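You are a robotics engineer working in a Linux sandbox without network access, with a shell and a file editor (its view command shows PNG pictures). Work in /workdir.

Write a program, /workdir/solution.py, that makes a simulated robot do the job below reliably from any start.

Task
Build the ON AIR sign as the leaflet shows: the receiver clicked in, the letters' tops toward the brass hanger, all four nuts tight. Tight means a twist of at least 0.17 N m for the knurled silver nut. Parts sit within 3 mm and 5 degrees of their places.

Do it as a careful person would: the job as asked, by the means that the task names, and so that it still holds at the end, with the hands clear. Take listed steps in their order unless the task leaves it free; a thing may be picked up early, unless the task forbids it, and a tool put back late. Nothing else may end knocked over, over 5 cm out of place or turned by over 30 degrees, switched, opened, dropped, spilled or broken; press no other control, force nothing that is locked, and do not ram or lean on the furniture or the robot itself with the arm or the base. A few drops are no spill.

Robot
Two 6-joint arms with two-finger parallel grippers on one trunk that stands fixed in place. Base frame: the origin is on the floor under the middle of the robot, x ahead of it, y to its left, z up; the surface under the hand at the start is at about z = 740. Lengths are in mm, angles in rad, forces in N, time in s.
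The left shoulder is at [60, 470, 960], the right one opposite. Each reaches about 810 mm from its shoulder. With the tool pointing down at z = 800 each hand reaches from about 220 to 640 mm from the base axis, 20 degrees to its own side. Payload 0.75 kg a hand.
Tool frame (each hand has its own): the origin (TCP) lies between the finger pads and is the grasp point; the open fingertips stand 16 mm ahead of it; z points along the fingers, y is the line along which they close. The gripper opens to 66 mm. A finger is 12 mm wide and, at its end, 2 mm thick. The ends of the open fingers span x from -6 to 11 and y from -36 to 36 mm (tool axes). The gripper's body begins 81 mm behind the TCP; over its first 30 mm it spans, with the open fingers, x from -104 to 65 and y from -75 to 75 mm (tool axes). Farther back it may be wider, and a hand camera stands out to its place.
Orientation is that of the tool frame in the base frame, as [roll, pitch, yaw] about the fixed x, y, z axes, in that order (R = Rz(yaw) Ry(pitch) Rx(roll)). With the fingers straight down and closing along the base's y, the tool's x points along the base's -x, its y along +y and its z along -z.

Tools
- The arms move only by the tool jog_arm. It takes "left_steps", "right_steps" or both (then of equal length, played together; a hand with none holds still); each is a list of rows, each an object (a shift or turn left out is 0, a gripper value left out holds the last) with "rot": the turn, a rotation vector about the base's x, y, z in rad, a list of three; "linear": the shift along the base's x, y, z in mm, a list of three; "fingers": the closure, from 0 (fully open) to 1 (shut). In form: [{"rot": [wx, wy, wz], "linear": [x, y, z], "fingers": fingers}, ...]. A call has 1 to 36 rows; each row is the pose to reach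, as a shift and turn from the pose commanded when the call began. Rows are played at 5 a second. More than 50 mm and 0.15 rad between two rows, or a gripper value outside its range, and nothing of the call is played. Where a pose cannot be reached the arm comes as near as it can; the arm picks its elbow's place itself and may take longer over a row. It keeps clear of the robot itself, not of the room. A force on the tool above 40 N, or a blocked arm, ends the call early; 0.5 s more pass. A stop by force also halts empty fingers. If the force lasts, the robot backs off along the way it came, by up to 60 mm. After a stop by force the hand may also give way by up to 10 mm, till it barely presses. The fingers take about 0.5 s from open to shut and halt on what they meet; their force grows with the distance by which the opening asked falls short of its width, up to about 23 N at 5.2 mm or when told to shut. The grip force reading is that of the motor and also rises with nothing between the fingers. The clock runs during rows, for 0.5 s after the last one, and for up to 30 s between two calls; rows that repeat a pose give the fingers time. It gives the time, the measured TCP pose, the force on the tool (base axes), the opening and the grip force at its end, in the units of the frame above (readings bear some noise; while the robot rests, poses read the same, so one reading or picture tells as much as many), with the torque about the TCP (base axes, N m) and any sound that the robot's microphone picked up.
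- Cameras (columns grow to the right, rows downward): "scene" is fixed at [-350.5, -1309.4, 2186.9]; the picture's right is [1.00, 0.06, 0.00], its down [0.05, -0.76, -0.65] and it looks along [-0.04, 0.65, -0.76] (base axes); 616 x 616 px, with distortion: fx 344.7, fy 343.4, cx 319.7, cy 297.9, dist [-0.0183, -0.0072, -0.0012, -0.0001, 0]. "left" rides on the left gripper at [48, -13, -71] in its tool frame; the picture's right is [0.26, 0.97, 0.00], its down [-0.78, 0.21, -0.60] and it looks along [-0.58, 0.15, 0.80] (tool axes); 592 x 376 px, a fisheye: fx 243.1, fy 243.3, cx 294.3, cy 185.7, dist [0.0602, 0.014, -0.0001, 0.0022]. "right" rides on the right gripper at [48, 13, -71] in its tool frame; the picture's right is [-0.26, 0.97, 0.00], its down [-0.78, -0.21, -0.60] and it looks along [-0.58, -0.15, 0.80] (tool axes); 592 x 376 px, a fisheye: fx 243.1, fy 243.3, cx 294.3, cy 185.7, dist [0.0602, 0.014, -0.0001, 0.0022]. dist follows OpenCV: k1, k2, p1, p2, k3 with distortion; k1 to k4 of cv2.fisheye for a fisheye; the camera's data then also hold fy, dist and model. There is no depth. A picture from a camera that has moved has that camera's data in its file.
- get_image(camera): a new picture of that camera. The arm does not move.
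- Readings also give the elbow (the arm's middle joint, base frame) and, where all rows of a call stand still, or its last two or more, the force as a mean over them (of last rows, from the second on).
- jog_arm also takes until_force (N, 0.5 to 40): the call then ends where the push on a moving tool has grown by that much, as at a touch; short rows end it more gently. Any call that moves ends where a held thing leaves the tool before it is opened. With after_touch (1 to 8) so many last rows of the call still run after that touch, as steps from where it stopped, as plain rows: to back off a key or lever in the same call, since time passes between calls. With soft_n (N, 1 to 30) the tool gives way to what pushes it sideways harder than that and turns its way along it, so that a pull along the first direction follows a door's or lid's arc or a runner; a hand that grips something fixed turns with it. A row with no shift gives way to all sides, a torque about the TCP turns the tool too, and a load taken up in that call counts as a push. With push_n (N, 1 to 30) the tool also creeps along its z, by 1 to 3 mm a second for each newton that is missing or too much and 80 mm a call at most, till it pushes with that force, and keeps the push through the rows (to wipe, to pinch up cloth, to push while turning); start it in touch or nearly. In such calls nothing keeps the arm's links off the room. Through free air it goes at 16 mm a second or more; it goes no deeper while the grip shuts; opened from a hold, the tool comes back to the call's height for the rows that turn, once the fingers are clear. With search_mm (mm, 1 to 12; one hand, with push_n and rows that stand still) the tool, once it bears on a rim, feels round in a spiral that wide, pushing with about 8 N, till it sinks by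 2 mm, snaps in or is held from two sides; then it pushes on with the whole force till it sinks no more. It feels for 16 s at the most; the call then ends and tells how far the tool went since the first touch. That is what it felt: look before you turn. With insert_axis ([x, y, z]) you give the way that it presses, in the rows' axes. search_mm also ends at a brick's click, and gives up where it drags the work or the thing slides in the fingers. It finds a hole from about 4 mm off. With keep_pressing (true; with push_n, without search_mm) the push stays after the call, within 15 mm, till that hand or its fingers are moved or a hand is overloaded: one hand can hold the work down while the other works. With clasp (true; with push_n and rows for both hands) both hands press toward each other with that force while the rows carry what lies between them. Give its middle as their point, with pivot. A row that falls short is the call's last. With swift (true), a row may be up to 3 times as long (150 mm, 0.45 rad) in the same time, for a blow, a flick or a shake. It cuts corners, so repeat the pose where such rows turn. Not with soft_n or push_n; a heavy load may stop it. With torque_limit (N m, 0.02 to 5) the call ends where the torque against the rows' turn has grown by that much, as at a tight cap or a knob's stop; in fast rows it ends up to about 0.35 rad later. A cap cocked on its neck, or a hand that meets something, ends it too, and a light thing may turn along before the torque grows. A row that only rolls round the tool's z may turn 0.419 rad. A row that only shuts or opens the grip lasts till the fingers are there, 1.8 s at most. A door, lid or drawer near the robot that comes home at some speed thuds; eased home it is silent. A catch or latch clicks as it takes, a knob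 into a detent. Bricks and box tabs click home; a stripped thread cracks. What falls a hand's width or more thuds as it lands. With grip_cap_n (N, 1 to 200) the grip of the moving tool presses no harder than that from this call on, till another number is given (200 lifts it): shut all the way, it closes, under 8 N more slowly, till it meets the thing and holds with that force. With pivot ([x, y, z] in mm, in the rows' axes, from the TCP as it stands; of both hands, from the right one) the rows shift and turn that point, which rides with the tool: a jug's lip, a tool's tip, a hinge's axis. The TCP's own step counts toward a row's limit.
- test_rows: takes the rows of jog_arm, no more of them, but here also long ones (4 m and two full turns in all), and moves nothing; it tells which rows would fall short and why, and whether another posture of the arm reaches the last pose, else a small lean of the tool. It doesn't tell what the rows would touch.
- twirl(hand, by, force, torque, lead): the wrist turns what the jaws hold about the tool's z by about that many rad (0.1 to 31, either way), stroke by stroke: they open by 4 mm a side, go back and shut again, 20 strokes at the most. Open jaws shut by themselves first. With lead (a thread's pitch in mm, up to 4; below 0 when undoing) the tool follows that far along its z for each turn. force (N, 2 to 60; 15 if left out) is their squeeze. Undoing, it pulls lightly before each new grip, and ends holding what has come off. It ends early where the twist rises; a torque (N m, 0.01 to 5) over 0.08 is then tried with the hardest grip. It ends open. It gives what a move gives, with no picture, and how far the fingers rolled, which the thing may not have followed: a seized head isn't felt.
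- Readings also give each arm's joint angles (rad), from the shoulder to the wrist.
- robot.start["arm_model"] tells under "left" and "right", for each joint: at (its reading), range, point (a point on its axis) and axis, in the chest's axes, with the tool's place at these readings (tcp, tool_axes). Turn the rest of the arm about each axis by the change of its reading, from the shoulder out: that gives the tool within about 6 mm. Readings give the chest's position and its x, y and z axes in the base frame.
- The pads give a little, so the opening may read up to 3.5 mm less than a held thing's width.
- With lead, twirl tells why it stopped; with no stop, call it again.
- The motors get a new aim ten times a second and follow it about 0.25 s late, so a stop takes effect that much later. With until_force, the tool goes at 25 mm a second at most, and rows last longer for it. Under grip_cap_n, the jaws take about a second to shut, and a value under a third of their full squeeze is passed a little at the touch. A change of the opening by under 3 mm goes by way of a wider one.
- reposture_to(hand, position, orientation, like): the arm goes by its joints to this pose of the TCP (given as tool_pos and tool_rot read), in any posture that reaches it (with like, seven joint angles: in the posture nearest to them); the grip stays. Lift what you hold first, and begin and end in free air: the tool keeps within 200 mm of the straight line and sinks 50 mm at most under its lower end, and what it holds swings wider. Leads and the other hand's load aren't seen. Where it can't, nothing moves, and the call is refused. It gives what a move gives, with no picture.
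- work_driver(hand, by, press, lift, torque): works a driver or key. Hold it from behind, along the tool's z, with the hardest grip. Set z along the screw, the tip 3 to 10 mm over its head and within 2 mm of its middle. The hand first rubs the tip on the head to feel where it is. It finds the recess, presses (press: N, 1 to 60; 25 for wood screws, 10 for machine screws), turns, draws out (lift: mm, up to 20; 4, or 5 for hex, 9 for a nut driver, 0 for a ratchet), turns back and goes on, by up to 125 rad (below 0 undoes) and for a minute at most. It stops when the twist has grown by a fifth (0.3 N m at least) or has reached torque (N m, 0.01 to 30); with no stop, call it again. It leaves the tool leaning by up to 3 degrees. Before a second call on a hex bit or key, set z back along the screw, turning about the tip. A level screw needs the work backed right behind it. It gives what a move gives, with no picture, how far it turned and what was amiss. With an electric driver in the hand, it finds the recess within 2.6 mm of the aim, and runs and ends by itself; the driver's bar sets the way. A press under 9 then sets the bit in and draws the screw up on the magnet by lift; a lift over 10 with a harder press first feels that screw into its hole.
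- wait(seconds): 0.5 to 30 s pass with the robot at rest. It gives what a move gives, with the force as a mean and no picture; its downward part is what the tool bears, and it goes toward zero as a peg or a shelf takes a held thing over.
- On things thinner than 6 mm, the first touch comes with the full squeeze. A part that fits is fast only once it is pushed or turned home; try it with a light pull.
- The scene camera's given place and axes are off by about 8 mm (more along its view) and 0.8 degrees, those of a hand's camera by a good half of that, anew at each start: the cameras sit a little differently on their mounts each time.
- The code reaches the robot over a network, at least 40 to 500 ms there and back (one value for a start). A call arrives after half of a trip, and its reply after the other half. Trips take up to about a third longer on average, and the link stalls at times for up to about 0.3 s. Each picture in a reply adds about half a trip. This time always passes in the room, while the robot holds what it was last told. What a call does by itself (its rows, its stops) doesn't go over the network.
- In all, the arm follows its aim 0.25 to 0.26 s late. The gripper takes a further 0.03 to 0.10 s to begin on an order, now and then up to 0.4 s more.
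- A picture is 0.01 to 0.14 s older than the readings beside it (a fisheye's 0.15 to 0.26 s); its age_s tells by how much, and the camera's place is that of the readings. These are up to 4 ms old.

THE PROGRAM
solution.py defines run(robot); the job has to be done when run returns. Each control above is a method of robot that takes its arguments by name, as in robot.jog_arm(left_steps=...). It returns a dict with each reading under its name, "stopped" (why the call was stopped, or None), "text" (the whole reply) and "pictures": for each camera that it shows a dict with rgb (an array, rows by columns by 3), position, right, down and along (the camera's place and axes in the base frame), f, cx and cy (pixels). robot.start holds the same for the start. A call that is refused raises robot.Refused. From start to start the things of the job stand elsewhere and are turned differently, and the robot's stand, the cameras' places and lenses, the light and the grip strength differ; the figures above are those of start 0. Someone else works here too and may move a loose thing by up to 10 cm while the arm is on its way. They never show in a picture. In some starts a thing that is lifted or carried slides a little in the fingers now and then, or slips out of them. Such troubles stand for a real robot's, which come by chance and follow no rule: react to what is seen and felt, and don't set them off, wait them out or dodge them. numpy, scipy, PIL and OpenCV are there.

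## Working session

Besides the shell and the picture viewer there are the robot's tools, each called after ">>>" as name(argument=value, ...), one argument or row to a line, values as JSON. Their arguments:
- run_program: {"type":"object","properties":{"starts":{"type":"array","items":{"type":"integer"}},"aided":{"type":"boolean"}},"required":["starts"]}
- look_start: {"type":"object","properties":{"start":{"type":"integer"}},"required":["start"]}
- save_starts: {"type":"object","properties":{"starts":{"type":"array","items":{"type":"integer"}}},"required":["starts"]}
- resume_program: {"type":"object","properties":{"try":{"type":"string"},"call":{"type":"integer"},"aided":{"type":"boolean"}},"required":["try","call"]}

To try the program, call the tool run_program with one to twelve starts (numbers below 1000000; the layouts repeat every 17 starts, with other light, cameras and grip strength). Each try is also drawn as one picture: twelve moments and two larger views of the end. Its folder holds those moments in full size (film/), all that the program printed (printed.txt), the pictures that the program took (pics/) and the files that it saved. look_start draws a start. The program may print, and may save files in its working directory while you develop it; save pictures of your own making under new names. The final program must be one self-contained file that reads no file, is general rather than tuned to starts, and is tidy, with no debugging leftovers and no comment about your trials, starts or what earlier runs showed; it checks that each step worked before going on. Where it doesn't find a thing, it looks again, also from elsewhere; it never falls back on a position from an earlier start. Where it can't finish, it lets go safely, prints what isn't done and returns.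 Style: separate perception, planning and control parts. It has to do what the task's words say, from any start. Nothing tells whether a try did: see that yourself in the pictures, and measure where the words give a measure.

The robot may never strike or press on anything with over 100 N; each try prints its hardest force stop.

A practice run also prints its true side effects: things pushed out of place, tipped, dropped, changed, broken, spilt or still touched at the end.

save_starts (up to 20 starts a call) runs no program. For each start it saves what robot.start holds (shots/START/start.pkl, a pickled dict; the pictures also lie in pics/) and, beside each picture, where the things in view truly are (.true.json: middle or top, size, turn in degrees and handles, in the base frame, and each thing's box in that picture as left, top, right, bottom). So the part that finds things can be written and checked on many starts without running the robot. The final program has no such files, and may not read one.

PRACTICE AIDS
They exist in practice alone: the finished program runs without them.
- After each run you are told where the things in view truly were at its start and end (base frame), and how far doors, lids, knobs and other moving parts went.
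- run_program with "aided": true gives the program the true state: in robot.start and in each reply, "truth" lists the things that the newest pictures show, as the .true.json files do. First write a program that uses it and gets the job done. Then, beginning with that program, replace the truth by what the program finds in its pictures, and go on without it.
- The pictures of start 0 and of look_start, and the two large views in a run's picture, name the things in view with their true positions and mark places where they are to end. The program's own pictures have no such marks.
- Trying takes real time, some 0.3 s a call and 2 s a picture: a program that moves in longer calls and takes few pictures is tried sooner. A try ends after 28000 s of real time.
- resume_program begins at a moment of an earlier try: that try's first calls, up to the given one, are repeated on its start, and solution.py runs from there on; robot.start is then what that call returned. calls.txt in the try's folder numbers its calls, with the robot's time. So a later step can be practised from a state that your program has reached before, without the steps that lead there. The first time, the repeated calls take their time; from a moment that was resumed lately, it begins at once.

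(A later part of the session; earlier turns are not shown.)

```bash
cd /workdir && cat src/g_plan.py
```

```text
# =====================================================================================
# Planning
# =====================================================================================

def corners(a, half, centre=(0, 0)):
    signs = np.array([(1, 1), (-1, 1), (-1, -1), (1, -1)])
    return carry(a, np.c_[centre + signs * half, np.zeros(4)])


def board_corners(board):
    return np.vstack([corners(board, PANEL), corners(board, *HANGER)])


GRID_POINTS = np.stack(np.meshgrid(*[np.arange(BENCH[0][i], BENCH[1][i], GRID) for i in (0, 1)]), -1)


def cells(points):
    cell = np.round((np.asarray(points)[..., :2] - BENCH[0]) / GRID).astype(np.int32)
    return np.clip(cell, 0, np.subtract(GRID_POINTS.shape[1::-1], 1)).astype(np.int32)


def value_at(grid, points):
    cell = cells(points)
    return grid[cell[..., 1], cell[..., 0]]


def hull_mask(points):
    return cv2.fillConvexPoly(np.zeros(GRID_POINTS.shape[:2], np.uint8), cv2.convexHull(cells(points)), 1) > 0


def distance_to(mask):
    return GRID * cv2.distanceTransform((~mask).astype(np.uint8), cv2.DIST_L2, 5)


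class Relief:
    """The height of whatever stands on the table, on a grid."""

    def __init__(self, scene, board, without=()):
        self.height = np.full(GRID_POINTS.shape[:2], TABLE, np.float32)
        self._widened = {}
        for rest, (half, centre) in itertools.product(scene.rests.values(), REST_BARS):
            self._box(rest, half, centre)
        for thing in scene.parts + list(scene.panels.values()):
            if thing not in without:
                self._add(thing.kind, thing.pose)
        if board is not None:
            self._add("board", board)
            for kind, stud in scene.fitted:
                self._add(kind, board @ seat_pose(kind, stud))

    def _box(self, a, half, centre=(0, 0), above=0.0):
        inside = hull_mask(corners(a, half, centre))
        slope = -a[:2, 2] / a[2, 2]
        top = a[2, 3] + above + (GRID_POINTS[inside] - a[:2, 3]) @ slope
        self.height[inside] = np.maximum(self.height[inside], top)

    def _disc(self, centre, radius):
        inside = hull_mask(edge_circle(centre, radius, ANY, 16)[:, :3])
        self.height[inside] = np.maximum(self.height[inside], centre[2])

    def _add(self, kind, a):
        if kind in ROUND:
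            self._disc(a[:3, 3], RADIUS[kind])
        elif kind == "receiver":
            self._box(a, RECEIVER)
        elif kind == "frame":
            for sign in (-1, 1):
                self._box(a, (PANEL[0], 14), (0, 61 * sign))
                self._box(a, (14, PANEL[1]), (86 * sign, 0))
        elif kind == "plate":
            self._box(a, PANEL)
            self._box(a, (62, 55), above=13)
        else:
            self._box(a, PANEL)
            self._box(a, *HANGER)
            for stud in STUDS:
                self._disc(carry(a, np.r_[stud, STUD_HEIGHT]), STUD_RADIUS)

    def clearance(self, points, margin):
        """How far the lowest of these points lies above what is within `margin` of it."""
        if margin not in self._widened:
            size = 2 * int(round(margin / GRID)) + 1
            self._widened[margin] = cv2.dilate(self.height, cv2.getStructuringElement(cv2.MORPH_ELLIPSE, (size, size)))
        return float((points[:, 2] - value_at(self._widened[margin], points)).min())


@functools.lru_cache(maxsize=None)
def gripper_points(gap):
    points = []
    for side, hull in itertools.product((-1, 1), FINGER_HULLS[:2]):
        ends = np.array(hull, float)
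        ends[:, 1] = side * (ends[:, 1] + gap / 2)
        points += [np.linspace(a, b, int(norm(a - b) / 4) + 2) for a, b in itertools.combinations(ends, 2)]
    for low, high in GRIPPER_BOXES:
        grid = np.stack(np.meshgrid(*[np.linspace(a, b, int((b - a) / 9) + 2) for a, b in zip(low, high)]), -1)
        points.append(grid.reshape(-1, 3))
    return np.vstack(points)


def load_points(load):
    """Points on the underside of a held thing, in the tool's axes."""
    if load.kind in PANELS:
        flat = [(x, y, -SHEET) for x in np.linspace(-100, 100, 21) for y in np.linspace(-75, 75, 16)]
        return carry(load.pose, flat)
    foot = -HEIGHT[load.kind] * UP
    return carry(load.pose, np.vstack([edge_circle(foot, RADIUS[load.kind], ANY, 16)[:, :3], foot]))


def pinch(xy, tips, yaw, lean=0.0, along=2.5):
    """The tool's pose with the pads' point `along` over xy and the fingertips' lowest corner at height `tips`."""
    height = tips + (FINGERTIP - 10) * np.cos(lean) + 6.5 * np.sin(lean)
    return tool_pose([xy[0], xy[1], height], yaw, lean) @ pose([-along, 0, -10.0])


@dataclass
class Grasp:
    """`grip` is the tool's pose in the axes of the thing."""
    hand: str
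    grip: np.ndarray
    width: float
    opening: float
    cost: float = 0.0


# The frame is taken by the middle of a long bar, the plate by the letter I: (grip, width, opening).
PANEL_GRIPS = {"frame": [(pinch((0, 61 * side), -9.8, yaw, lean), 28.0, 46.0)
                         for side in (-1, 1) for yaw in (0, np.pi) for lean in (0, 0.25)],
               "plate": [(pinch((0, -12), 2.0, yaw, lean), 2 * LETTER_RADIUS, 18.0)
                         for yaw in (np.pi / 2, -np.pi / 2) for lean in (0, 0.2, 0.4)]}


def cheapest(options):
    """Of (cost, choice) pairs, the choice with the least finite cost, or None."""
    cost, choice = min(options, key=lambda option: option[0], default=(np.inf, None))
    return choice if np.isfinite(cost) else None


class Planner:
    """Chooses grasps, places and paths."""

    EASY_REACH, FULL_REACH = 520.0, 590.0
    LEANS = (0.0, 0.15, 0.3, 0.45, 0.58, 0.68, 0.76)
    YAWS = np.arange(24) * np.pi / 12
    # Where upright pads take a part: along the tool's x, and the fingertips' height over the part's foot.
    PINCH = {"long": (2.5, 10.0), "short": (2.5, 3.5), "nut": (0.5, 3.0), "receiver": (2.5, 8.0)}

    def __init__(self, calibration, scene):
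        self.calibration, self.scene = calibration, scene

    def relief(self, *without):
        return Relief(self.scene, self.calibration.board(), without)

    def distance(self, hand, xy):
        return norm(np.asarray(xy)[..., :2] - self.calibration.kinematics[hand].shoulder[:2], axis=-1)

    def nearer_hand(self, xy):
        return min(HANDS, key=lambda hand: self.distance(hand, xy))

    def strain(self, hand, tool, rises=(0.0, 80.0)):
        """How awkward a pose is for an arm, also when raised by each of `rises`; infinite where out of reach."""
        kinematics, worst = self.calibration.kinematics[hand], 0.0
        for rise in rises:
            stretch = norm(tool[:3, 3] + rise * UP - kinematics.HAND * tool[:3, 2] - kinematics.shoulder)
            if stretch > self.FULL_REACH + (6 if rise else 0):
                return np.inf
            q = self.calibration.joints(hand, raised(tool, rise))
            if not kinematics.allows(q):
                return np.inf
            worst = max(worst, (max(0.0, stretch - self.EASY_REACH) / 45) ** 2 + 0.08 * q[5] ** 2 + q[3] ** 2)
        return worst

    @staticmethod
    def crowding(relief, tool, opening):
        """0 where the open gripper has ample room in this pose, infinite where it has none."""
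        points = carry(tool, gripper_points(round(opening)))
        for margin, cost in ((12, 0.0), (8, 0.7), (4, 2.5), (2, 6.0)):
            if relief.clearance(points, margin) > 0.3:
                return cost
        return np.inf

    def _grasp(self, hand, thing, tool, width, relief):
        cost, room = self.strain(hand, tool), 0
        if np.isfinite(cost):
            crowding, room = min((self.crowding(relief, tool, min(width + room, OPEN)) + extra, room)
                                 for room, extra in ((18, 0), (11, 1)))
            cost += crowding
        return cost, Grasp(hand, inverse(thing) @ tool, width, min(width + room, OPEN), cost)

    def part_grasp(self, hand, part, lean, relief):
        """The best way to take a small part from the table with this hand and lean, or None."""
        if part.kind == "receiver":
            ways = [(yaw_of(part.pose) + k * np.pi / 2, 2 * RECEIVER[1 - k % 2]) for k in range(0, 4, 1 if lean else 2)]
        else:
            ways = [(yaw, 2 * RADIUS[part.kind]) for yaw in self.YAWS]
        along, tips = self.PINCH[part.kind] if lean == 0 else (2.5, 3.0 + 0.5 * (HEIGHT[part.kind] - 14))
        tips += part.pose[2, 3] - HEIGHT[part.kind]
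        return cheapest(self._grasp(hand, part.pose, pinch(part.xy, tips, yaw, lean, along), width, relief)
                        for yaw, width in ways)

    def panel_grasp(self, panel, place):
        """The grasp that suits both where the panel lies and this place for it (the frame fits either way round)."""
        places = [place, place @ pose(axes=rot_z(np.pi))][:2 if panel.kind == "frame" else 1]
        options = []
        for hand, (grip, width, opening) in itertools.product(HANDS, PANEL_GRIPS[panel.kind]):
            cost = self.strain(hand, panel.pose @ grip) + min(self.strain(hand, a @ grip, (0, 45)) for a in places)
            cost += 12 * lean_of(grip)
            options.append((cost, Grasp(hand, grip, width, opening, cost)))
        return cheapest(options)

    def board_grasp(self, goal):
        """A hold on the socket's walls by which the board can be slid to the goal, or None."""
        board, relief, options = self.calibration.board(), self.relief(), []
        for hand, lean, k in itertools.product(HANDS, self.LEANS, range(4)):
            grip = pinch(SOCKET_AT, 1.0, k * np.pi / 2, lean)
            cost, grasp = self._grasp(hand, board, board @ grip, 2 * SOCKET_OUTER[1 - k % 2], relief)
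            options.append((cost + self.strain(hand, goal @ grip) + 6 * lean + 0.5 * (k % 2), grasp))
        return cheapest(options)

    def site_cost(self, board):
        """How awkward it is to build the sign with the board here."""
        studs = carry(board, np.c_[STUDS, np.zeros(4)])
        reach = np.min([self.distance(hand, studs) for hand in HANDS], axis=0)
        brink = board_corners(board)[:, 0].min() - TABLE_EDGE
        if reach.max() > 562 or brink < 10:
            return np.inf
        grasps = [self.panel_grasp(panel, board @ seat_pose(kind)) for kind, panel in self.scene.panels.items()]
        socket = carry(board, np.r_[SOCKET_AT, 0])
        if None in grasps or self.distance(self.nearer_hand(socket), socket) > 570:
            return np.inf
        return ((np.maximum(reach - 490, 0) / 45) ** 2).sum() + sum(grasp.cost for grasp in grasps) + max(0, 35 - brink) / 20

    def sweep(self, goal):
        """The part of the table that the board passes over on its way to the goal."""
        board = self.calibration.board()
        return hull_mask(np.vstack([board_corners(blend(board, goal, share)) for share in np.linspace(0, 1, 5)]))

    def in_the_way(self, sweep):
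        room = distance_to(sweep & ~hull_mask(board_corners(self.calibration.board())))
        return [part for part in self.scene.parts if value_at(room, part.xy) < RADIUS[part.kind] + 13]

    def site(self):
        """Where both arms together reach all of the sign from above, and the board can be slid to; or None."""
        board = self.calibration.board()
        fixtures = Relief(self.scene, None, self.scene.parts).height > TABLE
        blocked = (distance_to(fixtures) < 7) & (distance_to(hull_mask(board_corners(board))) > 3)
        goals = [level_pose((x, y), board[2, 3], yaw_of(board) + turn) for x in range(290, 400, 12)
                 for y in range(-60, 61, 20) for turn in np.radians([0, -12, 12, -25, 25, -42, 42])]
        options = []
        for goal in goals:
            cost = self.site_cost(goal)
            if np.isfinite(cost) and not (blocked & self.sweep(goal)).any():
                turn = abs(step_between(board, goal)[5])
                options.append((cost + 1.2 * len(self.in_the_way(self.sweep(goal))) + 1.5 * turn, goal))
        options.sort(key=lambda option: option[0])
        return next((goal for _, goal in options[:40:3] if self.board_grasp(goal)), None)

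    def hands_for(self, kind, stud):
        """The hands that reach a part's place from above."""
        xy = carry(self.calibration.board(), seat_pose(kind, stud)[:3, 3])
        return [hand for hand in HANDS if self.distance(hand, xy) < 555] or [self.nearer_hand(xy)]

    def next_part(self, kind, studs):
        """The easiest (part, grasp, stud) that one upright hand can see through, or None."""
        options = []
        for part in self.scene.loose(kind):
            relief = self.relief(part)
            grasps = {hand: self.part_grasp(hand, part, 0.0, relief) for hand in HANDS}
            for stud in studs:
                xy = carry(self.calibration.board(), seat_pose(kind, stud)[:3, 3])
                options += [(grasps[hand].cost + self.distance(hand, xy) / 100, (part, grasps[hand], stud))
                            for hand in self.hands_for(kind, stud) if grasps[hand]]
        return cheapest(options)

    def taker(self, part):
        """The hand on whose side parts of this kind are scarcer."""
        others = [self.nearer_hand(other.xy) for other in self.scene.loose(part.kind) if other is not part]
        return min(HANDS, key=lambda hand: (others.count(hand), self.distance(hand, part.xy)))

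    def plate_aside(self):
        """A place for the plate on its rest, as far from where it lies as still bears it safely; or None."""
        plate, rest = self.scene.panels["plate"], self.scene.rests.get("plate")
        if rest is None:
            return None
        relief, options = self.relief(plate), []
        for x, y, turn in itertools.product((-25, 0, 25), (-35, 0, 35), np.arange(4) * np.pi / 2):
            place = rest @ level_pose((x, y), SHEET, turn)
            grasp = self.panel_grasp(plate, place)
            if grasp and relief.clearance(load_points(Thing("plate", place)), 6) > -1.5:
                covered = hull_mask(corners(place, np.add(PANEL, 15))) & hull_mask(corners(plate.pose, np.add(PANEL, 15)))
                options.append((grasp.cost + covered.sum() * GRID**2 / 1500, (grasp, place)))
        return cheapest(options)

    def transfer(self, part, taker, keep_free=None):
        """A grasp, and a place for the part from which `taker` can fetch it (or nearer to that); or None."""
        relief = self.relief(part)
        room = distance_to(~self.scene.bare | (relief.height > TABLE))[::4, ::4] - RADIUS[part.kind]
        if keep_free is not None:
            room = np.minimum(room, distance_to(keep_free)[::4, ::4] - RADIUS[part.kind] - 6)
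        spots, room = GRID_POINTS[::4, ::4][room > 14], room[room > 14]
        reach = self.distance(taker, spots)
        costs = (np.maximum(32 - room, 0) / 5 + np.maximum(reach - 510, 0) / 25 + 8 * (reach > 570)
                 + np.maximum(330 - reach, 0) / 25 + np.maximum(250 - spots[:, 0], 0) / 15 + norm(spots - part.xy, axis=1) / 300)
        costs[norm(spots - part.xy, axis=1) < 25] = np.inf
        options = []
        for hand, lean in itertools.product(HANDS, self.LEANS):
            grasp = self.part_grasp(hand, part, lean, relief)
            if grasp is None:
                continue
            beyond = np.maximum(self.distance(hand, spots) - 200 * np.sin(lean) - self.EASY_REACH, 0)
            ranked = np.argsort(costs + np.where(beyond < 62, (beyond / 45) ** 2, np.inf))[:24:4]
            for spot, yaw in itertools.product(ranked, self.YAWS[::2]):
                place = level_pose(spots[spot], part.pose[2, 3], yaw)
                cost = grasp.cost + 4 * lean + costs[spot] + self.strain(hand, place @ grasp.grip)
                if np.isfinite(cost):
                    options.append((cost + self.crowding(relief, place @ grasp.grip, grasp.opening), (grasp, place)))
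        return cheapest(options)

    def seat_for(self, hand, load, stud):
        """The held part's place on the board, turned to suit the arm and the camera; or None."""
        board, relief, options = self.calibration.board(), self.relief(), []
        for spin in self.YAWS if load.kind in ROUND else (0,) if load.kind == "plate" else (0, np.pi):
            seat = seat_pose(load.kind, stud) @ pose(axes=rot_z(spin))
            tool = seat @ inverse(load.pose)
            cost = self.strain(hand, board @ tool, (0, 45))
            if stud is not None and np.isfinite(cost):
                cost += 3 * norm(tool[:2, 0] + (0, np.sign(STUDS[stud][1])))
                cost += min(self.crowding(relief, board @ raised(tool, 6), 32), 8) / 2
            options.append((cost, seat))
        return cheapest(options)

    def viewpoint(self, xy, turn=0.0):
        """A hand and a pose from which its camera sees the table round this spot."""
        hand = self.nearer_hand(xy)
        shoulder, far = self.calibration.kinematics[hand].shoulder[:2], self.distance(hand, xy)
        outward = (xy - shoulder) / far
        heading = np.arctan2(outward[1], outward[0]) + turn
        offset = xy - 25 * np.array([np.cos(heading), np.sin(heading)]) - shoulder
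        position = shoulder + offset / norm(offset) * np.clip(norm(offset), 240, 540)
        return hand, tool_pose([*position, 915], heading, 0.0 if far < 570 or turn else 0.2)

    def path(self, hand, start, goal, points, relief):
        """Tool poses from start to goal: up, across above everything, and down. None where out of reach."""
        ends = [self.calibration.joints(hand, tool) for tool in (start, goal)]
        if any(q is None for q in ends):
            return None
        across = []
        for share in np.linspace(0, 1, 25):
            tool = self.calibration.tool(hand, ends[0] + share * (ends[1] - ends[0]))
            across.append(raised(tool, start[2, 3] + share * (goal[2, 3] - start[2, 3]) - tool[2, 3]))
        lowest = np.array([tool[2, 3] + 14 - relief.clearance(carry(tool, points), 16) for tool in across])
        if all(tool[2, 3] >= low for tool, low in zip(across, lowest)):
            return across
        level = max(lowest.max(), min(start[2, 3], goal[2, 3]))
        return [start] + [raised(tool, max(0.0, level - tool[2, 3])) for tool in across] + [goal]
```

```bash
cd /workdir && cat src/d_calib.py src/f_scene.py
```

```text
# =====================================================================================
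# Perception: where the hands and the board truly are
# =====================================================================================

class Calibration:
    """A Kalman filter over each arm's errors (joint offsets, shoulder pose) and the board's place."""

    ARM = {"left": slice(0, 12), "right": slice(12, 24)}
    BOARD = slice(24, 27)
    ARM_DOUBT = np.array([0.015, 0.02, 0.02, 0.04, 0.04, 0.04, 2, 2, 4, 0.004, 0.004, 0.002])
    PICTURE_NOISE = spread(0.7, 0.7, 0.004, 0.004)

    def __init__(self):
        self.kinematics = {hand: Kinematics(hand) for hand in HANDS}
        self.mount = {}
        self.state = np.zeros(27)
        self.covariance = np.diag(np.r_[self.ARM_DOUBT, self.ARM_DOUBT, 1, 1, 1] ** 2)

    def _stand(self, hand, state):
        shoulder = pose(self.kinematics[hand].shoulder)
        return stepped(shoulder, state[self.ARM[hand]][6:]) @ inverse(shoulder)

    def tool(self, hand, q, state=None):
        state = self.state if state is None else state
        return self._stand(hand, state) @ self.kinematics[hand].forward(q + state[self.ARM[hand]][:6])

    def joints(self, hand, tool):
        """The joint readings at which the tool truly has this pose, or None."""
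        q = self.kinematics[hand].backward(inverse(self._stand(hand, self.state)) @ tool)
        return None if q is None else q - self.state[self.ARM[hand]][:6]

    def camera(self, view, state=None):
        return self.tool(view.hand, view.q, state) @ self.mount[view.hand]

    def board(self, state=None):
        x, y, yaw = (self.state if state is None else state)[self.BOARD]
        return level_pose((x, y), TABLE + HEIGHT["board"], yaw)

    def loosen_board(self, shift, yaw):
        self.covariance[self.BOARD, self.BOARD] += np.diag(np.square([shift, shift, yaw]))

    def set_board(self, board, shift, yaw):
        self.state[self.BOARD] = board[0, 3], board[1, 3], yaw_of(board)
        self.covariance[self.BOARD, :] = self.covariance[:, self.BOARD] = 0
        self.loosen_board(shift, yaw)

    def _linearised(self, view, state):
        """The board in the view's camera, how that changes with the state, and the arm's own scatter."""
        def seen(at):
            return inverse(self.camera(view, at)) @ self.board(at)
        here, slope = seen(state), np.zeros((6, 27))
        for i in itertools.chain(range(27)[self.ARM[view.hand]], range(27)[self.BOARD]):
            slope[:, i] = step_between(here, seen(state + 1e-5 * np.eye(27)[i])) / 1e-5
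        lever = adjoint(inverse(self.board(state)) @ self.tool(view.hand, view.q, state))
        return here, slope, lever @ self.PICTURE_NOISE @ lever.T

    def board_doubt(self, view):
        _, slope, noise = self._linearised(view, self.state)
        return slope @ self.covariance @ slope.T + noise

    def learn(self, view, fit):
        """Takes in a fit of the board that was made with the present state."""
        seen = inverse(self.camera(view)) @ fit.pose
        fit_noise = np.linalg.inv(fit.firmness / 6 + np.linalg.inv(spread(30, 30, 0.3, 0.3)))
        state = self.state
        for _ in range(2):
            here, slope, noise = self._linearised(view, state)
            miss = step_between(here, seen) + slope @ (state - self.state)
            total = np.linalg.inv(slope @ self.covariance @ slope.T + noise + fit_noise)
            gain = self.covariance @ slope.T @ total
            state = self.state + gain @ miss
        self.state, self.covariance = state, self.covariance - gain @ slope @ self.covariance
        self.covariance = (self.covariance + self.covariance.T) / 2


# =====================================================================================
# Perception: the sign as built so far, and what the hands hold
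# =====================================================================================

@dataclass
class Scene:
    """What lies where, and what has been fitted (as (kind, stud) pairs; the stud may be None)."""
    parts: list = field(default_factory=list)
    panels: dict = field(default_factory=dict)
    fitted: set = field(default_factory=set)
    rests: dict = field(default_factory=dict)
    bare: np.ndarray = None

    def has(self, kind, stud=None):
        return (kind, stud) in self.fitted

    def stack_height(self, stud):
        return max([0.0] + [SEAT[kind] for kind, at in self.fitted if at in (stud, None) and kind != "receiver"])

    def loose(self, kind):
        return [part for part in self.parts if part.kind == kind]

    def add(self, thing):
        if thing.kind in PANELS:
            self.panels[thing.kind] = thing
        else:
            self.parts.append(thing)

    def remove(self, thing):
        self.parts = [part for part in self.parts if part is not thing]
        self.panels.pop(thing.kind, None)


def lies_over(panel, xy, margin):
    return bool(np.all(np.abs(carry(inverse(panel), np.r_[xy, panel[2, 3]])[:2]) < np.add(PANEL, margin)))


def update_parts(scene, views, calibration):
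    """Strikes off the parts that these views show to be gone, and adds the new ones."""
    def gone(part):
        face = carry(part.pose, edge_circle(np.zeros(3), 6.5, ANY, 12)[:, :3])
        return any(looks_bare(view, calibration.camera(view), face) > 0.9 for view in views
                   if norm(calibration.camera(view)[:3, 3] - part.pose[:3, 3]) < 330)

    covers = [calibration.board()] + [panel.pose for panel in scene.panels.values()]
    found = [part for part in spot_small_parts(views, calibration)
             if part.weight > 0.15 and not any(lies_over(cover, part.xy, -2) for cover in covers)]
    kept = [old for old in scene.parts if all(norm(old.xy - new.xy) > 17 for new in found) and not gone(old)]
    scene.parts = found + kept
    trace("parts", *["%s(%d,%d)%.1f" % (part.kind, *part.xy, part.weight) for part in scene.parts])


def map_bare_table(scene, views, calibration):
    """Marks where there is table with nothing on it but the board or small parts."""
    likeness, points = mosaic(views, calibration, "table", TABLE, GRID)
    bare = np.nan_to_num(likeness) > 0.55
    bare |= np.all(np.abs(carry(inverse(calibration.board()), points)[..., :2]) < np.add(PANEL, (12, 28)), axis=2)
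    for part in scene.parts:
        bare |= norm(points[..., :2] - part.xy, axis=2) < RADIUS[part.kind] + 14
    bare = cv2.morphologyEx(bare.astype(np.uint8), cv2.MORPH_CLOSE, np.ones((4, 4), np.uint8))
    scene.bare = (bare > 0) & (points[..., 0] > TABLE_EDGE)


def seat_pose(kind, stud=None):
    """A part's place on the board."""
    xy = SOCKET_AT if kind == "receiver" else (0, 0) if stud is None else STUDS[stud]
    return level_pose(xy, SEAT[kind])


def sign_outline(eye, scene, load=None):
    """The board with what is on it, less what is hidden. `load` is a held thing with its pose in the board's axes."""
    things = [Thing(kind, seat_pose(kind, stud)) for kind, stud in scene.fitted if kind != "receiver"]
    things += [] if load is None else [load]
    edges = [board_outline(eye, scene.has("receiver"))]
    for stud, xy in enumerate(STUDS):
        if not scene.has("nut", stud):
            edges.append(stud_outline(eye, xy, scene.stack_height(stud)))
        if scene.has("short", stud):
            edges.append(foot_outline(eye, np.r_[xy, SEAT["frame"]], "short"))
    if scene.has("frame"):
        edges.append(lifted(fitted_frame_outline(eye - SEAT["frame"] * UP), SEAT["frame"]))
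    edges = np.vstack(edges)
    for thing in things:
        edges = edges[~hides(thing.kind, thing.pose, eye, edges[:, :3])]
    if scene.has("plate"):
        letters = lifted(plate_outline(eye - SEAT["plate"] * UP)[::3], SEAT["plate"])
        if load is not None:
            letters = letters[~hides(load.kind, load.pose, eye, letters[:, :3])]
        edges = np.vstack([edges, letters])
    return edges


def track_board(view, calibration, scene, load=None):
    """The board as this view shows it, which also refines the calibration; None if it isn't near its place."""
    camera, guess = calibration.camera(view), calibration.board()
    over = load and Thing(load.kind, inverse(guess) @ calibration.tool(view.hand, view.q) @ load.pose)
    outline = functools.partial(sign_outline, scene=scene, load=over)
    doubt = 2 * calibration.board_doubt(view) + spread(1.5, 0.1, 0.001, 0.015)
    play = 1.3 if scene.has("frame") else 0.8
    fit = fit_outline([(view, camera, outline)], guess, doubt, (5, 3, 2, 2), play)
    for span, turn in ((8, 0.06), (22, 0.2)):
        if fit.share < 0.72:
            start = slide_outline(view, camera, outline, guess, span, np.linspace(-turn, turn, 7))
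            other = fit_outline([(view, camera, outline)], start, doubt, (5, 3, 2, 2), play)
            fit = other if other.agreeing > 1.1 * fit.agreeing and other.share > fit.share else fit
    change = step_between(guess, fit.pose)
    trace("board", view.hand, fit.shown, fit.share, change[:3], np.degrees(change[3:]))
    if fit.share < (0.5 if norm(change[:2]) < 4 else 0.62) or fit.agreeing < 25:
        return None
    seen = inverse(camera) @ fit.pose
    calibration.loosen_board(0.3 + max(0.0, norm(change[:2]) - 1), 0.003 + abs(change[5]))
    calibration.learn(view, fit)
    return calibration.camera(view) @ seen


def refit_part(view, camera, part, span):
    """A small part near where it was last seen, or None."""
    outline = OUTLINES[part.kind]
    turns = np.linspace(-0.15, 0.15, 5) if part.kind == "receiver" else (0.0,)
    start = slide_outline(view, camera, outline, part.pose, span, turns)
    fit = fit_outline([(view, camera, outline)], start, spread(4, 0.7, 0.01, 0.1), (5, 3, 2))
    trace("part", part.kind, fit.shown, fit.share, step_between(part.pose, fit.pose)[:3])
    if fit.share < 0.55 or fit.agreeing < 15:
        return None
    return level_pose(fit.pose[:2, 3], part.pose[2, 3], yaw_of(fit.pose if part.kind == "receiver" else part.pose))


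def gripped(thing, tool, grip):
    """A thing's pose in the tool's axes, once the closing fingers have centred it and squared it up."""
    held, planned = inverse(tool) @ thing.pose, inverse(grip)
    if thing.kind not in ROUND:
        held = pose(axes=rot_z(-rotvec(held[:3, :3] @ planned[:3, :3].T)[2])) @ held
    held[1, 3] = planned[1, 3]
    return held


def measure_held(view, mount, kind, guess):
    """A held thing's pose in the tool's axes, or None where it isn't seen there."""
    outline = functools.partial(held_round_outline, kind=kind) if kind in ROUND else OUTLINES[kind]
    shots = [(view, mount, outline)]
    if kind in PANELS:
        fit = fit_outline(shots, guess, spread(3, 3, 0.05, 0.03), (12, 8, 5, 3, 2, 2))
    else:
        fit = fit_outline(shots, guess, spread(2, 0.7, 0.012, 0.03), (8, 5, 3, 2))
    if fit.share < 0.7:
        for tip in ((0, 0), (0.15, 0), (-0.15, 0), (0, 0.15), (0, -0.15)):
            start = slide_outline(view, mount, outline, guess @ pose(axes=rot([*tip, 0])), 8)
            other = fit_outline(shots, start, spread(4, 4, 0.12, 0.08), (10, 6, 4, 2, 2))
            fit = other if other.agreeing > 1.15 * fit.agreeing else fit
    change = step_between(guess, fit.pose)
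    trace("held", kind, fit.shown, fit.share, fit.pose[:3, 3], change[:3], np.degrees(change[3:]))
    return fit.pose if fit.share > 0.5 else None


def seated_share(view, camera, board, kind, stud):
    """How much of a round part's outline the view shows in its place on the board."""
    outline = functools.partial(held_round_outline, kind=kind)
    fit = fit_outline([(view, camera, outline)], board @ seat_pose(kind, stud), spread(0.5, 0.5, 0.003, 0.003), (3, 2))
    trace("seated", kind, stud, fit.shown, fit.share, step_between(board @ seat_pose(kind, stud), fit.pose)[:3])
    return fit.share
```

```bash
cd /workdir && cat src/e_find.py
```

```text
# =====================================================================================
# Perception: finding things on the table
# =====================================================================================

BENCH, GRID = ((160.0, -640.0), (800.0, 640.0)), 2.0


class TopView:
    """A picture redrawn as seen from straight above, for things at one height."""

    def __init__(self, view, camera, z, pitch, area=BENCH):
        xs, ys = (np.arange(area[0][i], area[1][i], pitch) for i in (0, 1))
        self.points = np.stack(np.broadcast_arrays(xs[None], ys[:, None], z), -1)
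        pixels = view.lens.project(carry(inverse(camera), self.points))
        sight = camera[:3, 3] - self.points
        far = norm(sight, axis=2)
        self.colour = sample(view.image, pixels)
        self.detail = view.shows(pixels) * sight[..., 2] / far * view.lens.focal[0] / far


def table_colour(view, camera):
    top = TopView(view, camera, TABLE, 8.0, ((220, -520), (680, 520)))
    colours = top.colour[top.detail > 0.3 * top.detail.max()] + 4
    red, green, blue = colours.T
    wood = colours[(red > 1.03 * green) & (red < 1.4 * green) & (red > 1.22 * blue) & (red < 2.1 * blue) & (red > 70)]
    return np.median(wood, axis=0) if len(wood) > 20 else np.array([200.0, 165.0, 120.0])


def tints(colour, wood):
    """Against the table's colour: lightness, greyness (0 for wood, 1 for grey, below 0 for gold), redness."""
    red, green, blue = np.moveaxis((colour + 4) / wood, -1, 0)
    return (red + green) / 2, np.log(blue / red) / np.log(wood[0] / wood[2]), np.log(red / green) / 0.6


LOOKS_LIKE = {
    "board": lambda light, grey, red: np.clip(2 * grey - 0.4, 0, 1) * np.clip(4.5 - 4 * light, 0, 1),
    "frame": lambda light, grey, red: np.maximum(np.clip(-3 * grey - 0.6, 0, 1) * (red < 0.3), np.clip(8 * light - 9, 0, 1)),
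    "plate": lambda light, grey, red: np.clip(2 * red - 0.6, 0, 1) * (light > 0.3),
    "receiver": lambda light, grey, red: np.clip(2 * grey - 0.4, 0, 1) * np.clip(4 * light - 3, 0, 1),
    "rest": lambda light, grey, red: np.clip(10 * red - 0.5, 0, 1) * (red < 0.5),
    "table": lambda light, grey, red: (np.abs(grey) < 0.4) * (np.abs(red) < 0.25) * (light > 0.45) * 1.0,
}


def mosaic(views, calibration, kind, z, pitch, area=BENCH):
    """How much each spot looks like this kind of thing (NaN where unseen), and the spots' places."""
    total, weight = 0.0, 0.0
    for view in views:
        top = TopView(view, calibration.camera(view), z, pitch, area)
        total = total + top.detail**3 * LOOKS_LIKE[kind](*tints(top.colour, view.wood))
        weight = weight + top.detail**3
    return np.where(weight > 0.005, total / (weight + 1e-12), np.nan).astype(np.float32), top.points


def stencil(kind, yaw, pitch):
    """Weights that are positive on the thing and negative on what should lie bare around it."""
    reach = {"plate": 95, "receiver": 38, "rest": 122}.get(kind, 145)
    ticks = np.arange(-(reach // pitch), reach // pitch + 1) * pitch
    local = np.stack(np.meshgrid(ticks, ticks), -1) @ rot_z(yaw)[:2, :2]

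    def within(half, margin=0, centre=(0, 0)):
        return np.all(np.abs(local - centre) < np.add(half, margin), axis=-1)

    if kind == "plate":
        on, around = on_letter(local, 1.5), within((70, 62))
    elif kind == "receiver":
        on, around = within(RECEIVER), within(RECEIVER, 8)
    elif kind == "rest":
        on, around = (np.any([within(half, margin, at) for half, at in REST_BARS], axis=0) for margin in (0, 14))
    else:
        on, around = within(PANEL) & ~(within(WINDOW) & (kind == "frame")), within(PANEL, 14)
    around = around & ~on
    return (on / on.sum() - around / around.sum()).astype(np.float32)


def spot_flat_things(views, calibration, kind, z, count, area=BENCH, near=None):
    """The likeliest poses of a board, frame, plate, rest or receiver, best first."""
    pitch = {"plate": 2.5, "receiver": 2.5}.get(kind, 4.0)
    likeness, points = mosaic(views, calibration, kind, z, pitch, area)
    likeness = np.nan_to_num(likeness, nan=0.25)
    yaws = np.arange(0, 2 * np.pi if kind == "plate" else np.pi, np.pi / (18 if kind == "receiver" else 36))
    scores = np.array([cv2.filter2D(likeness, -1, stencil(kind, yaw, pitch), borderType=cv2.BORDER_CONSTANT)
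                       for yaw in yaws])
    best, poses = scores.max(0), []
    if near is not None:
        best *= np.exp(-(norm(points[..., :2] - near, axis=2) / 330) ** 2)
    for _ in range(count):
        at = np.unravel_index(best.argmax(), best.shape)
        if best[at] < (0.1 if kind == "rest" else 0.15):
            break
        poses.append(level_pose(points[at], z, yaws[scores[:, at[0], at[1]].argmax()]))
        best[norm(points - points[at], axis=2) < (30 if kind == "receiver" else 60)] = 0
    return poses


def prospect(view, camera, outline, thing):
    """How well a view shows a thing: the share of its outline in sight, and that weighed by nearness."""
    seen = inverse(camera) @ thing
    eye = inverse(seen)[:3, 3]
    share = view.shows(view.lens.project(carry(seen, outline(eye)[:, :3]))).mean()
    return share, share * eye[2] / norm(eye) ** 2


def fit_board_anew(view, camera, guess):
    """The board from a rough guess, which may be a half turn out."""
    fits = []
    for flip in (0, np.pi):
        start = slide_outline(view, camera, board_outline, guess @ pose(axes=rot_z(flip)), 45, np.linspace(-0.12, 0.12, 7))
        fits.append(fit_outline([(view, camera, board_outline)], start, spread(20, 20, 0.08, 0.1), (10, 7, 4, 2, 2)))
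    return max(fits, key=lambda fit: fit.agreeing)


def calibrate_on_board(views, calibration):
    """Finds the board in these views and learns the arms' errors from it. Gives the views used, by hand."""
    used = {hand: 0 for hand in HANDS}
    for guess in spot_flat_things(views, calibration, "board", TABLE + HEIGHT["board"], 3):
        ranked = [(prospect(view, calibration.camera(view), board_outline, guess), view) for view in views]
        ranked = [view for (share, _), view in sorted(ranked, key=lambda entry: -entry[0][1]) if share > 0.45]
        for view in ranked[:3] + ranked:
            camera = calibration.camera(view)
            if view.learnt or norm(camera[:3, 3] - guess[:3, 3]) > 480:
                continue
            if sum(used.values()) == 0:
                fit = fit_board_anew(view, camera, guess)
            else:
                start = slide_outline(view, camera, board_outline, calibration.board(), 20 if used[view.hand] else 45,
                                      np.linspace(-0.08, 0.08, 5))
                doubt = 4 * calibration.board_doubt(view) + spread(3, 1, 0.005, 0.02)
                fit = fit_outline([(view, camera, board_outline)], start, doubt, (8, 5, 3, 2, 2))
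            trace("calib", view.hand, fit.shown, fit.share, step_between(calibration.board(), fit.pose))
            if fit.share > 0.68 and fit.agreeing > 70:
                if sum(used.values()) == 0:
                    calibration.set_board(fit.pose, 50, 0.3)
                calibration.learn(view, fit)
                view.learnt = True
                used[view.hand] += 1
        if sum(used.values()):
            break
    return used


@dataclass(eq=False)
class Thing:
    kind: str
    pose: np.ndarray
    weight: float = 1.0

    @property
    def xy(self):
        return self.pose[:2, 3]


def round_scores(view, camera, kind, z, area):
    """How well each spot shows the top of such a part: contrast all round its rim, and a hole or none."""
    pitch, radius = 1.5, FACE_RADIUS[kind]
    top = TopView(view, camera, z, pitch, area)

    def logged(colour, channel):
        return cv2.GaussianBlur(np.log(colour[..., channel] + 12), (0, 0), 0.7)

    def ring(image, distance):
        turns = np.arange(12) * np.pi / 6
        return np.array([cv2.warpAffine(image, np.array([[1, 0, x], [0, 1, y]]), image.shape[::-1],
                                        borderMode=cv2.BORDER_REPLICATE)
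                         for x, y in distance / pitch * np.c_[np.cos(turns), np.sin(turns)]])

    shade = logged(top.colour, 0 if kind == "short" else 2)
    inside = ring(shade, radius - 2.8)
    hole = inside.mean(0) - shade
    if kind == "short":
        foot = logged(TopView(view, camera, z - HEIGHT[kind], pitch, area).colour, 0)
        rim = np.maximum(ring(shade, radius + 3), ring(foot, radius + 3)) - inside
        middle = 3 * hole + 0.1
    else:
        rim = inside - ring(shade, radius + 3)
        middle = hole if kind == "long" else 0.6 - 4 * np.abs(hole)
    seen = cv2.erode(top.detail.astype(np.float32), np.ones((int(1.6 * radius / pitch),) * 2, np.uint8)) > 0.4
    return np.minimum(np.sort(rim, axis=0)[1:6].mean(0), middle) * seen, top


def spot_round_parts(view, camera, area, kinds=ROUND, floor=TABLE):
    found = []
    for kind in kinds:
        z = floor + HEIGHT[kind]
        score, top = round_scores(view, camera, kind, z, area)
        peaks = (score > 0.11) & (score == cv2.dilate(score, np.ones((11, 11), np.uint8)))
        for at in zip(*np.nonzero(peaks)):
            fit = fit_outline([(view, camera, OUTLINES[kind])], pose(top.points[at]), spread(3, 1.5, 0.01, 0.01), (3, 2))
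            if fit.share > 0.6:
                found.append(Thing(kind, pose([*fit.pose[:2, 3], z]), min(score[at], 0.5) * fit.share * top.detail[at] ** 2))
    return found


def spot_receivers(view, calibration, area):
    camera, z, found = calibration.camera(view), TABLE + HEIGHT["receiver"], []
    for guess in spot_flat_things([view], calibration, "receiver", z, 3, area):
        start = slide_outline(view, camera, receiver_outline, guess, 6, np.linspace(-0.2, 0.2, 5))
        fit = fit_outline([(view, camera, receiver_outline)], start, spread(4, 1.5, 0.01, 0.15), (4, 2, 2))
        if fit.share > 0.7 and fit.shown > 45:
            nearness = view.lens.focal[0] * (camera[2, 3] - z) / norm(camera[:3, 3] - fit.pose[:3, 3]) ** 2
            found.append(Thing("receiver", level_pose(fit.pose[:2, 3], z, yaw_of(fit.pose)), 0.5 * fit.share * nearness**2))
    return found


def around(xy, reach):
    return np.subtract(xy, reach), np.add(xy, reach)


def spot_small_parts(views, calibration):
    """All small parts that these views show standing on the table, the surest first."""
    sightings = []
    for view in views:
        camera = calibration.camera(view)
        low, high = around(camera[:2, 3] + 60 * camera[:2, 2], 270)
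        area = np.maximum(low, (TABLE_EDGE - 10, -600)), np.minimum(high, (760, 600))
        sightings += spot_round_parts(view, camera, area) + spot_receivers(view, calibration, area)
    groups = []
    for sighting in sorted(sightings, key=lambda thing: -thing.weight):
        same = [g for g in groups if g[0].kind == sighting.kind and norm(g[0].xy - sighting.xy) < 12]
        if same:
            same[0].append(sighting)
        else:
            groups.append([sighting])
    parts = []
    for group in sorted(groups, key=lambda g: -sum(thing.weight for thing in g)):
        weights = [thing.weight for thing in group]
        xy = np.average([thing.xy for thing in group], axis=0, weights=weights)
        if all(norm(xy - part.xy) > 17 for part in parts):
            parts.append(Thing(group[0].kind, level_pose(xy, group[0].pose[2, 3], yaw_of(group[0].pose)), sum(weights)))
    return parts


def spot_panel(views, calibration, kind, area=BENCH):
    """The frame or the plate, wherever it lies, or None."""
    outline = OUTLINES[kind]
    for guess in spot_flat_things(views, calibration, kind, TABLE + (19 if kind == "frame" else 26), 3, area):
        guess = raised(guess, -LETTER_AXIS) if kind == "plate" else guess
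        ranked = sorted(views, key=lambda view: -prospect(view, calibration.camera(view), outline, guess)[1])
        for view in ranked[:3]:
            fit = refit_panel(view, calibration.camera(view), kind, guess, 15)
            if fit is not None:
                return Thing(kind, fit.pose)
    return None


def refit_panel(view, camera, kind, guess, span):
    start = slide_outline(view, camera, OUTLINES[kind], guess, span, np.linspace(-0.1, 0.1, 5))
    fit = fit_outline([(view, camera, OUTLINES[kind])], start, spread(6, 8, 0.1, 0.08), (6, 4, 3, 2, 2))
    trace("panel", kind, fit.shown, fit.share, fit.pose[:3, 3], lean_of(fit.pose))
    return fit if fit.share > 0.6 and fit.agreeing > 70 else None


def spot_rest(views, calibration, panel):
    """The rest under or beside a panel, or None."""
    poses = spot_flat_things(views, calibration, "rest", TABLE + REST_HEIGHT, 1, around(panel.xy, 300), panel.xy)
    return poses[0] if poses else None


def looks_bare(view, camera, points):
    """The share of these points at which the view shows the table; 0 unless most of them are in sight."""
    pixels = view.lens.project(carry(inverse(camera), points))
    shown = view.shows(pixels)
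    if shown.mean() < 0.7:
        return 0.0
    return float(LOOKS_LIKE["table"](*tints(sample(view.image, pixels), view.wood))[shown].mean())
```

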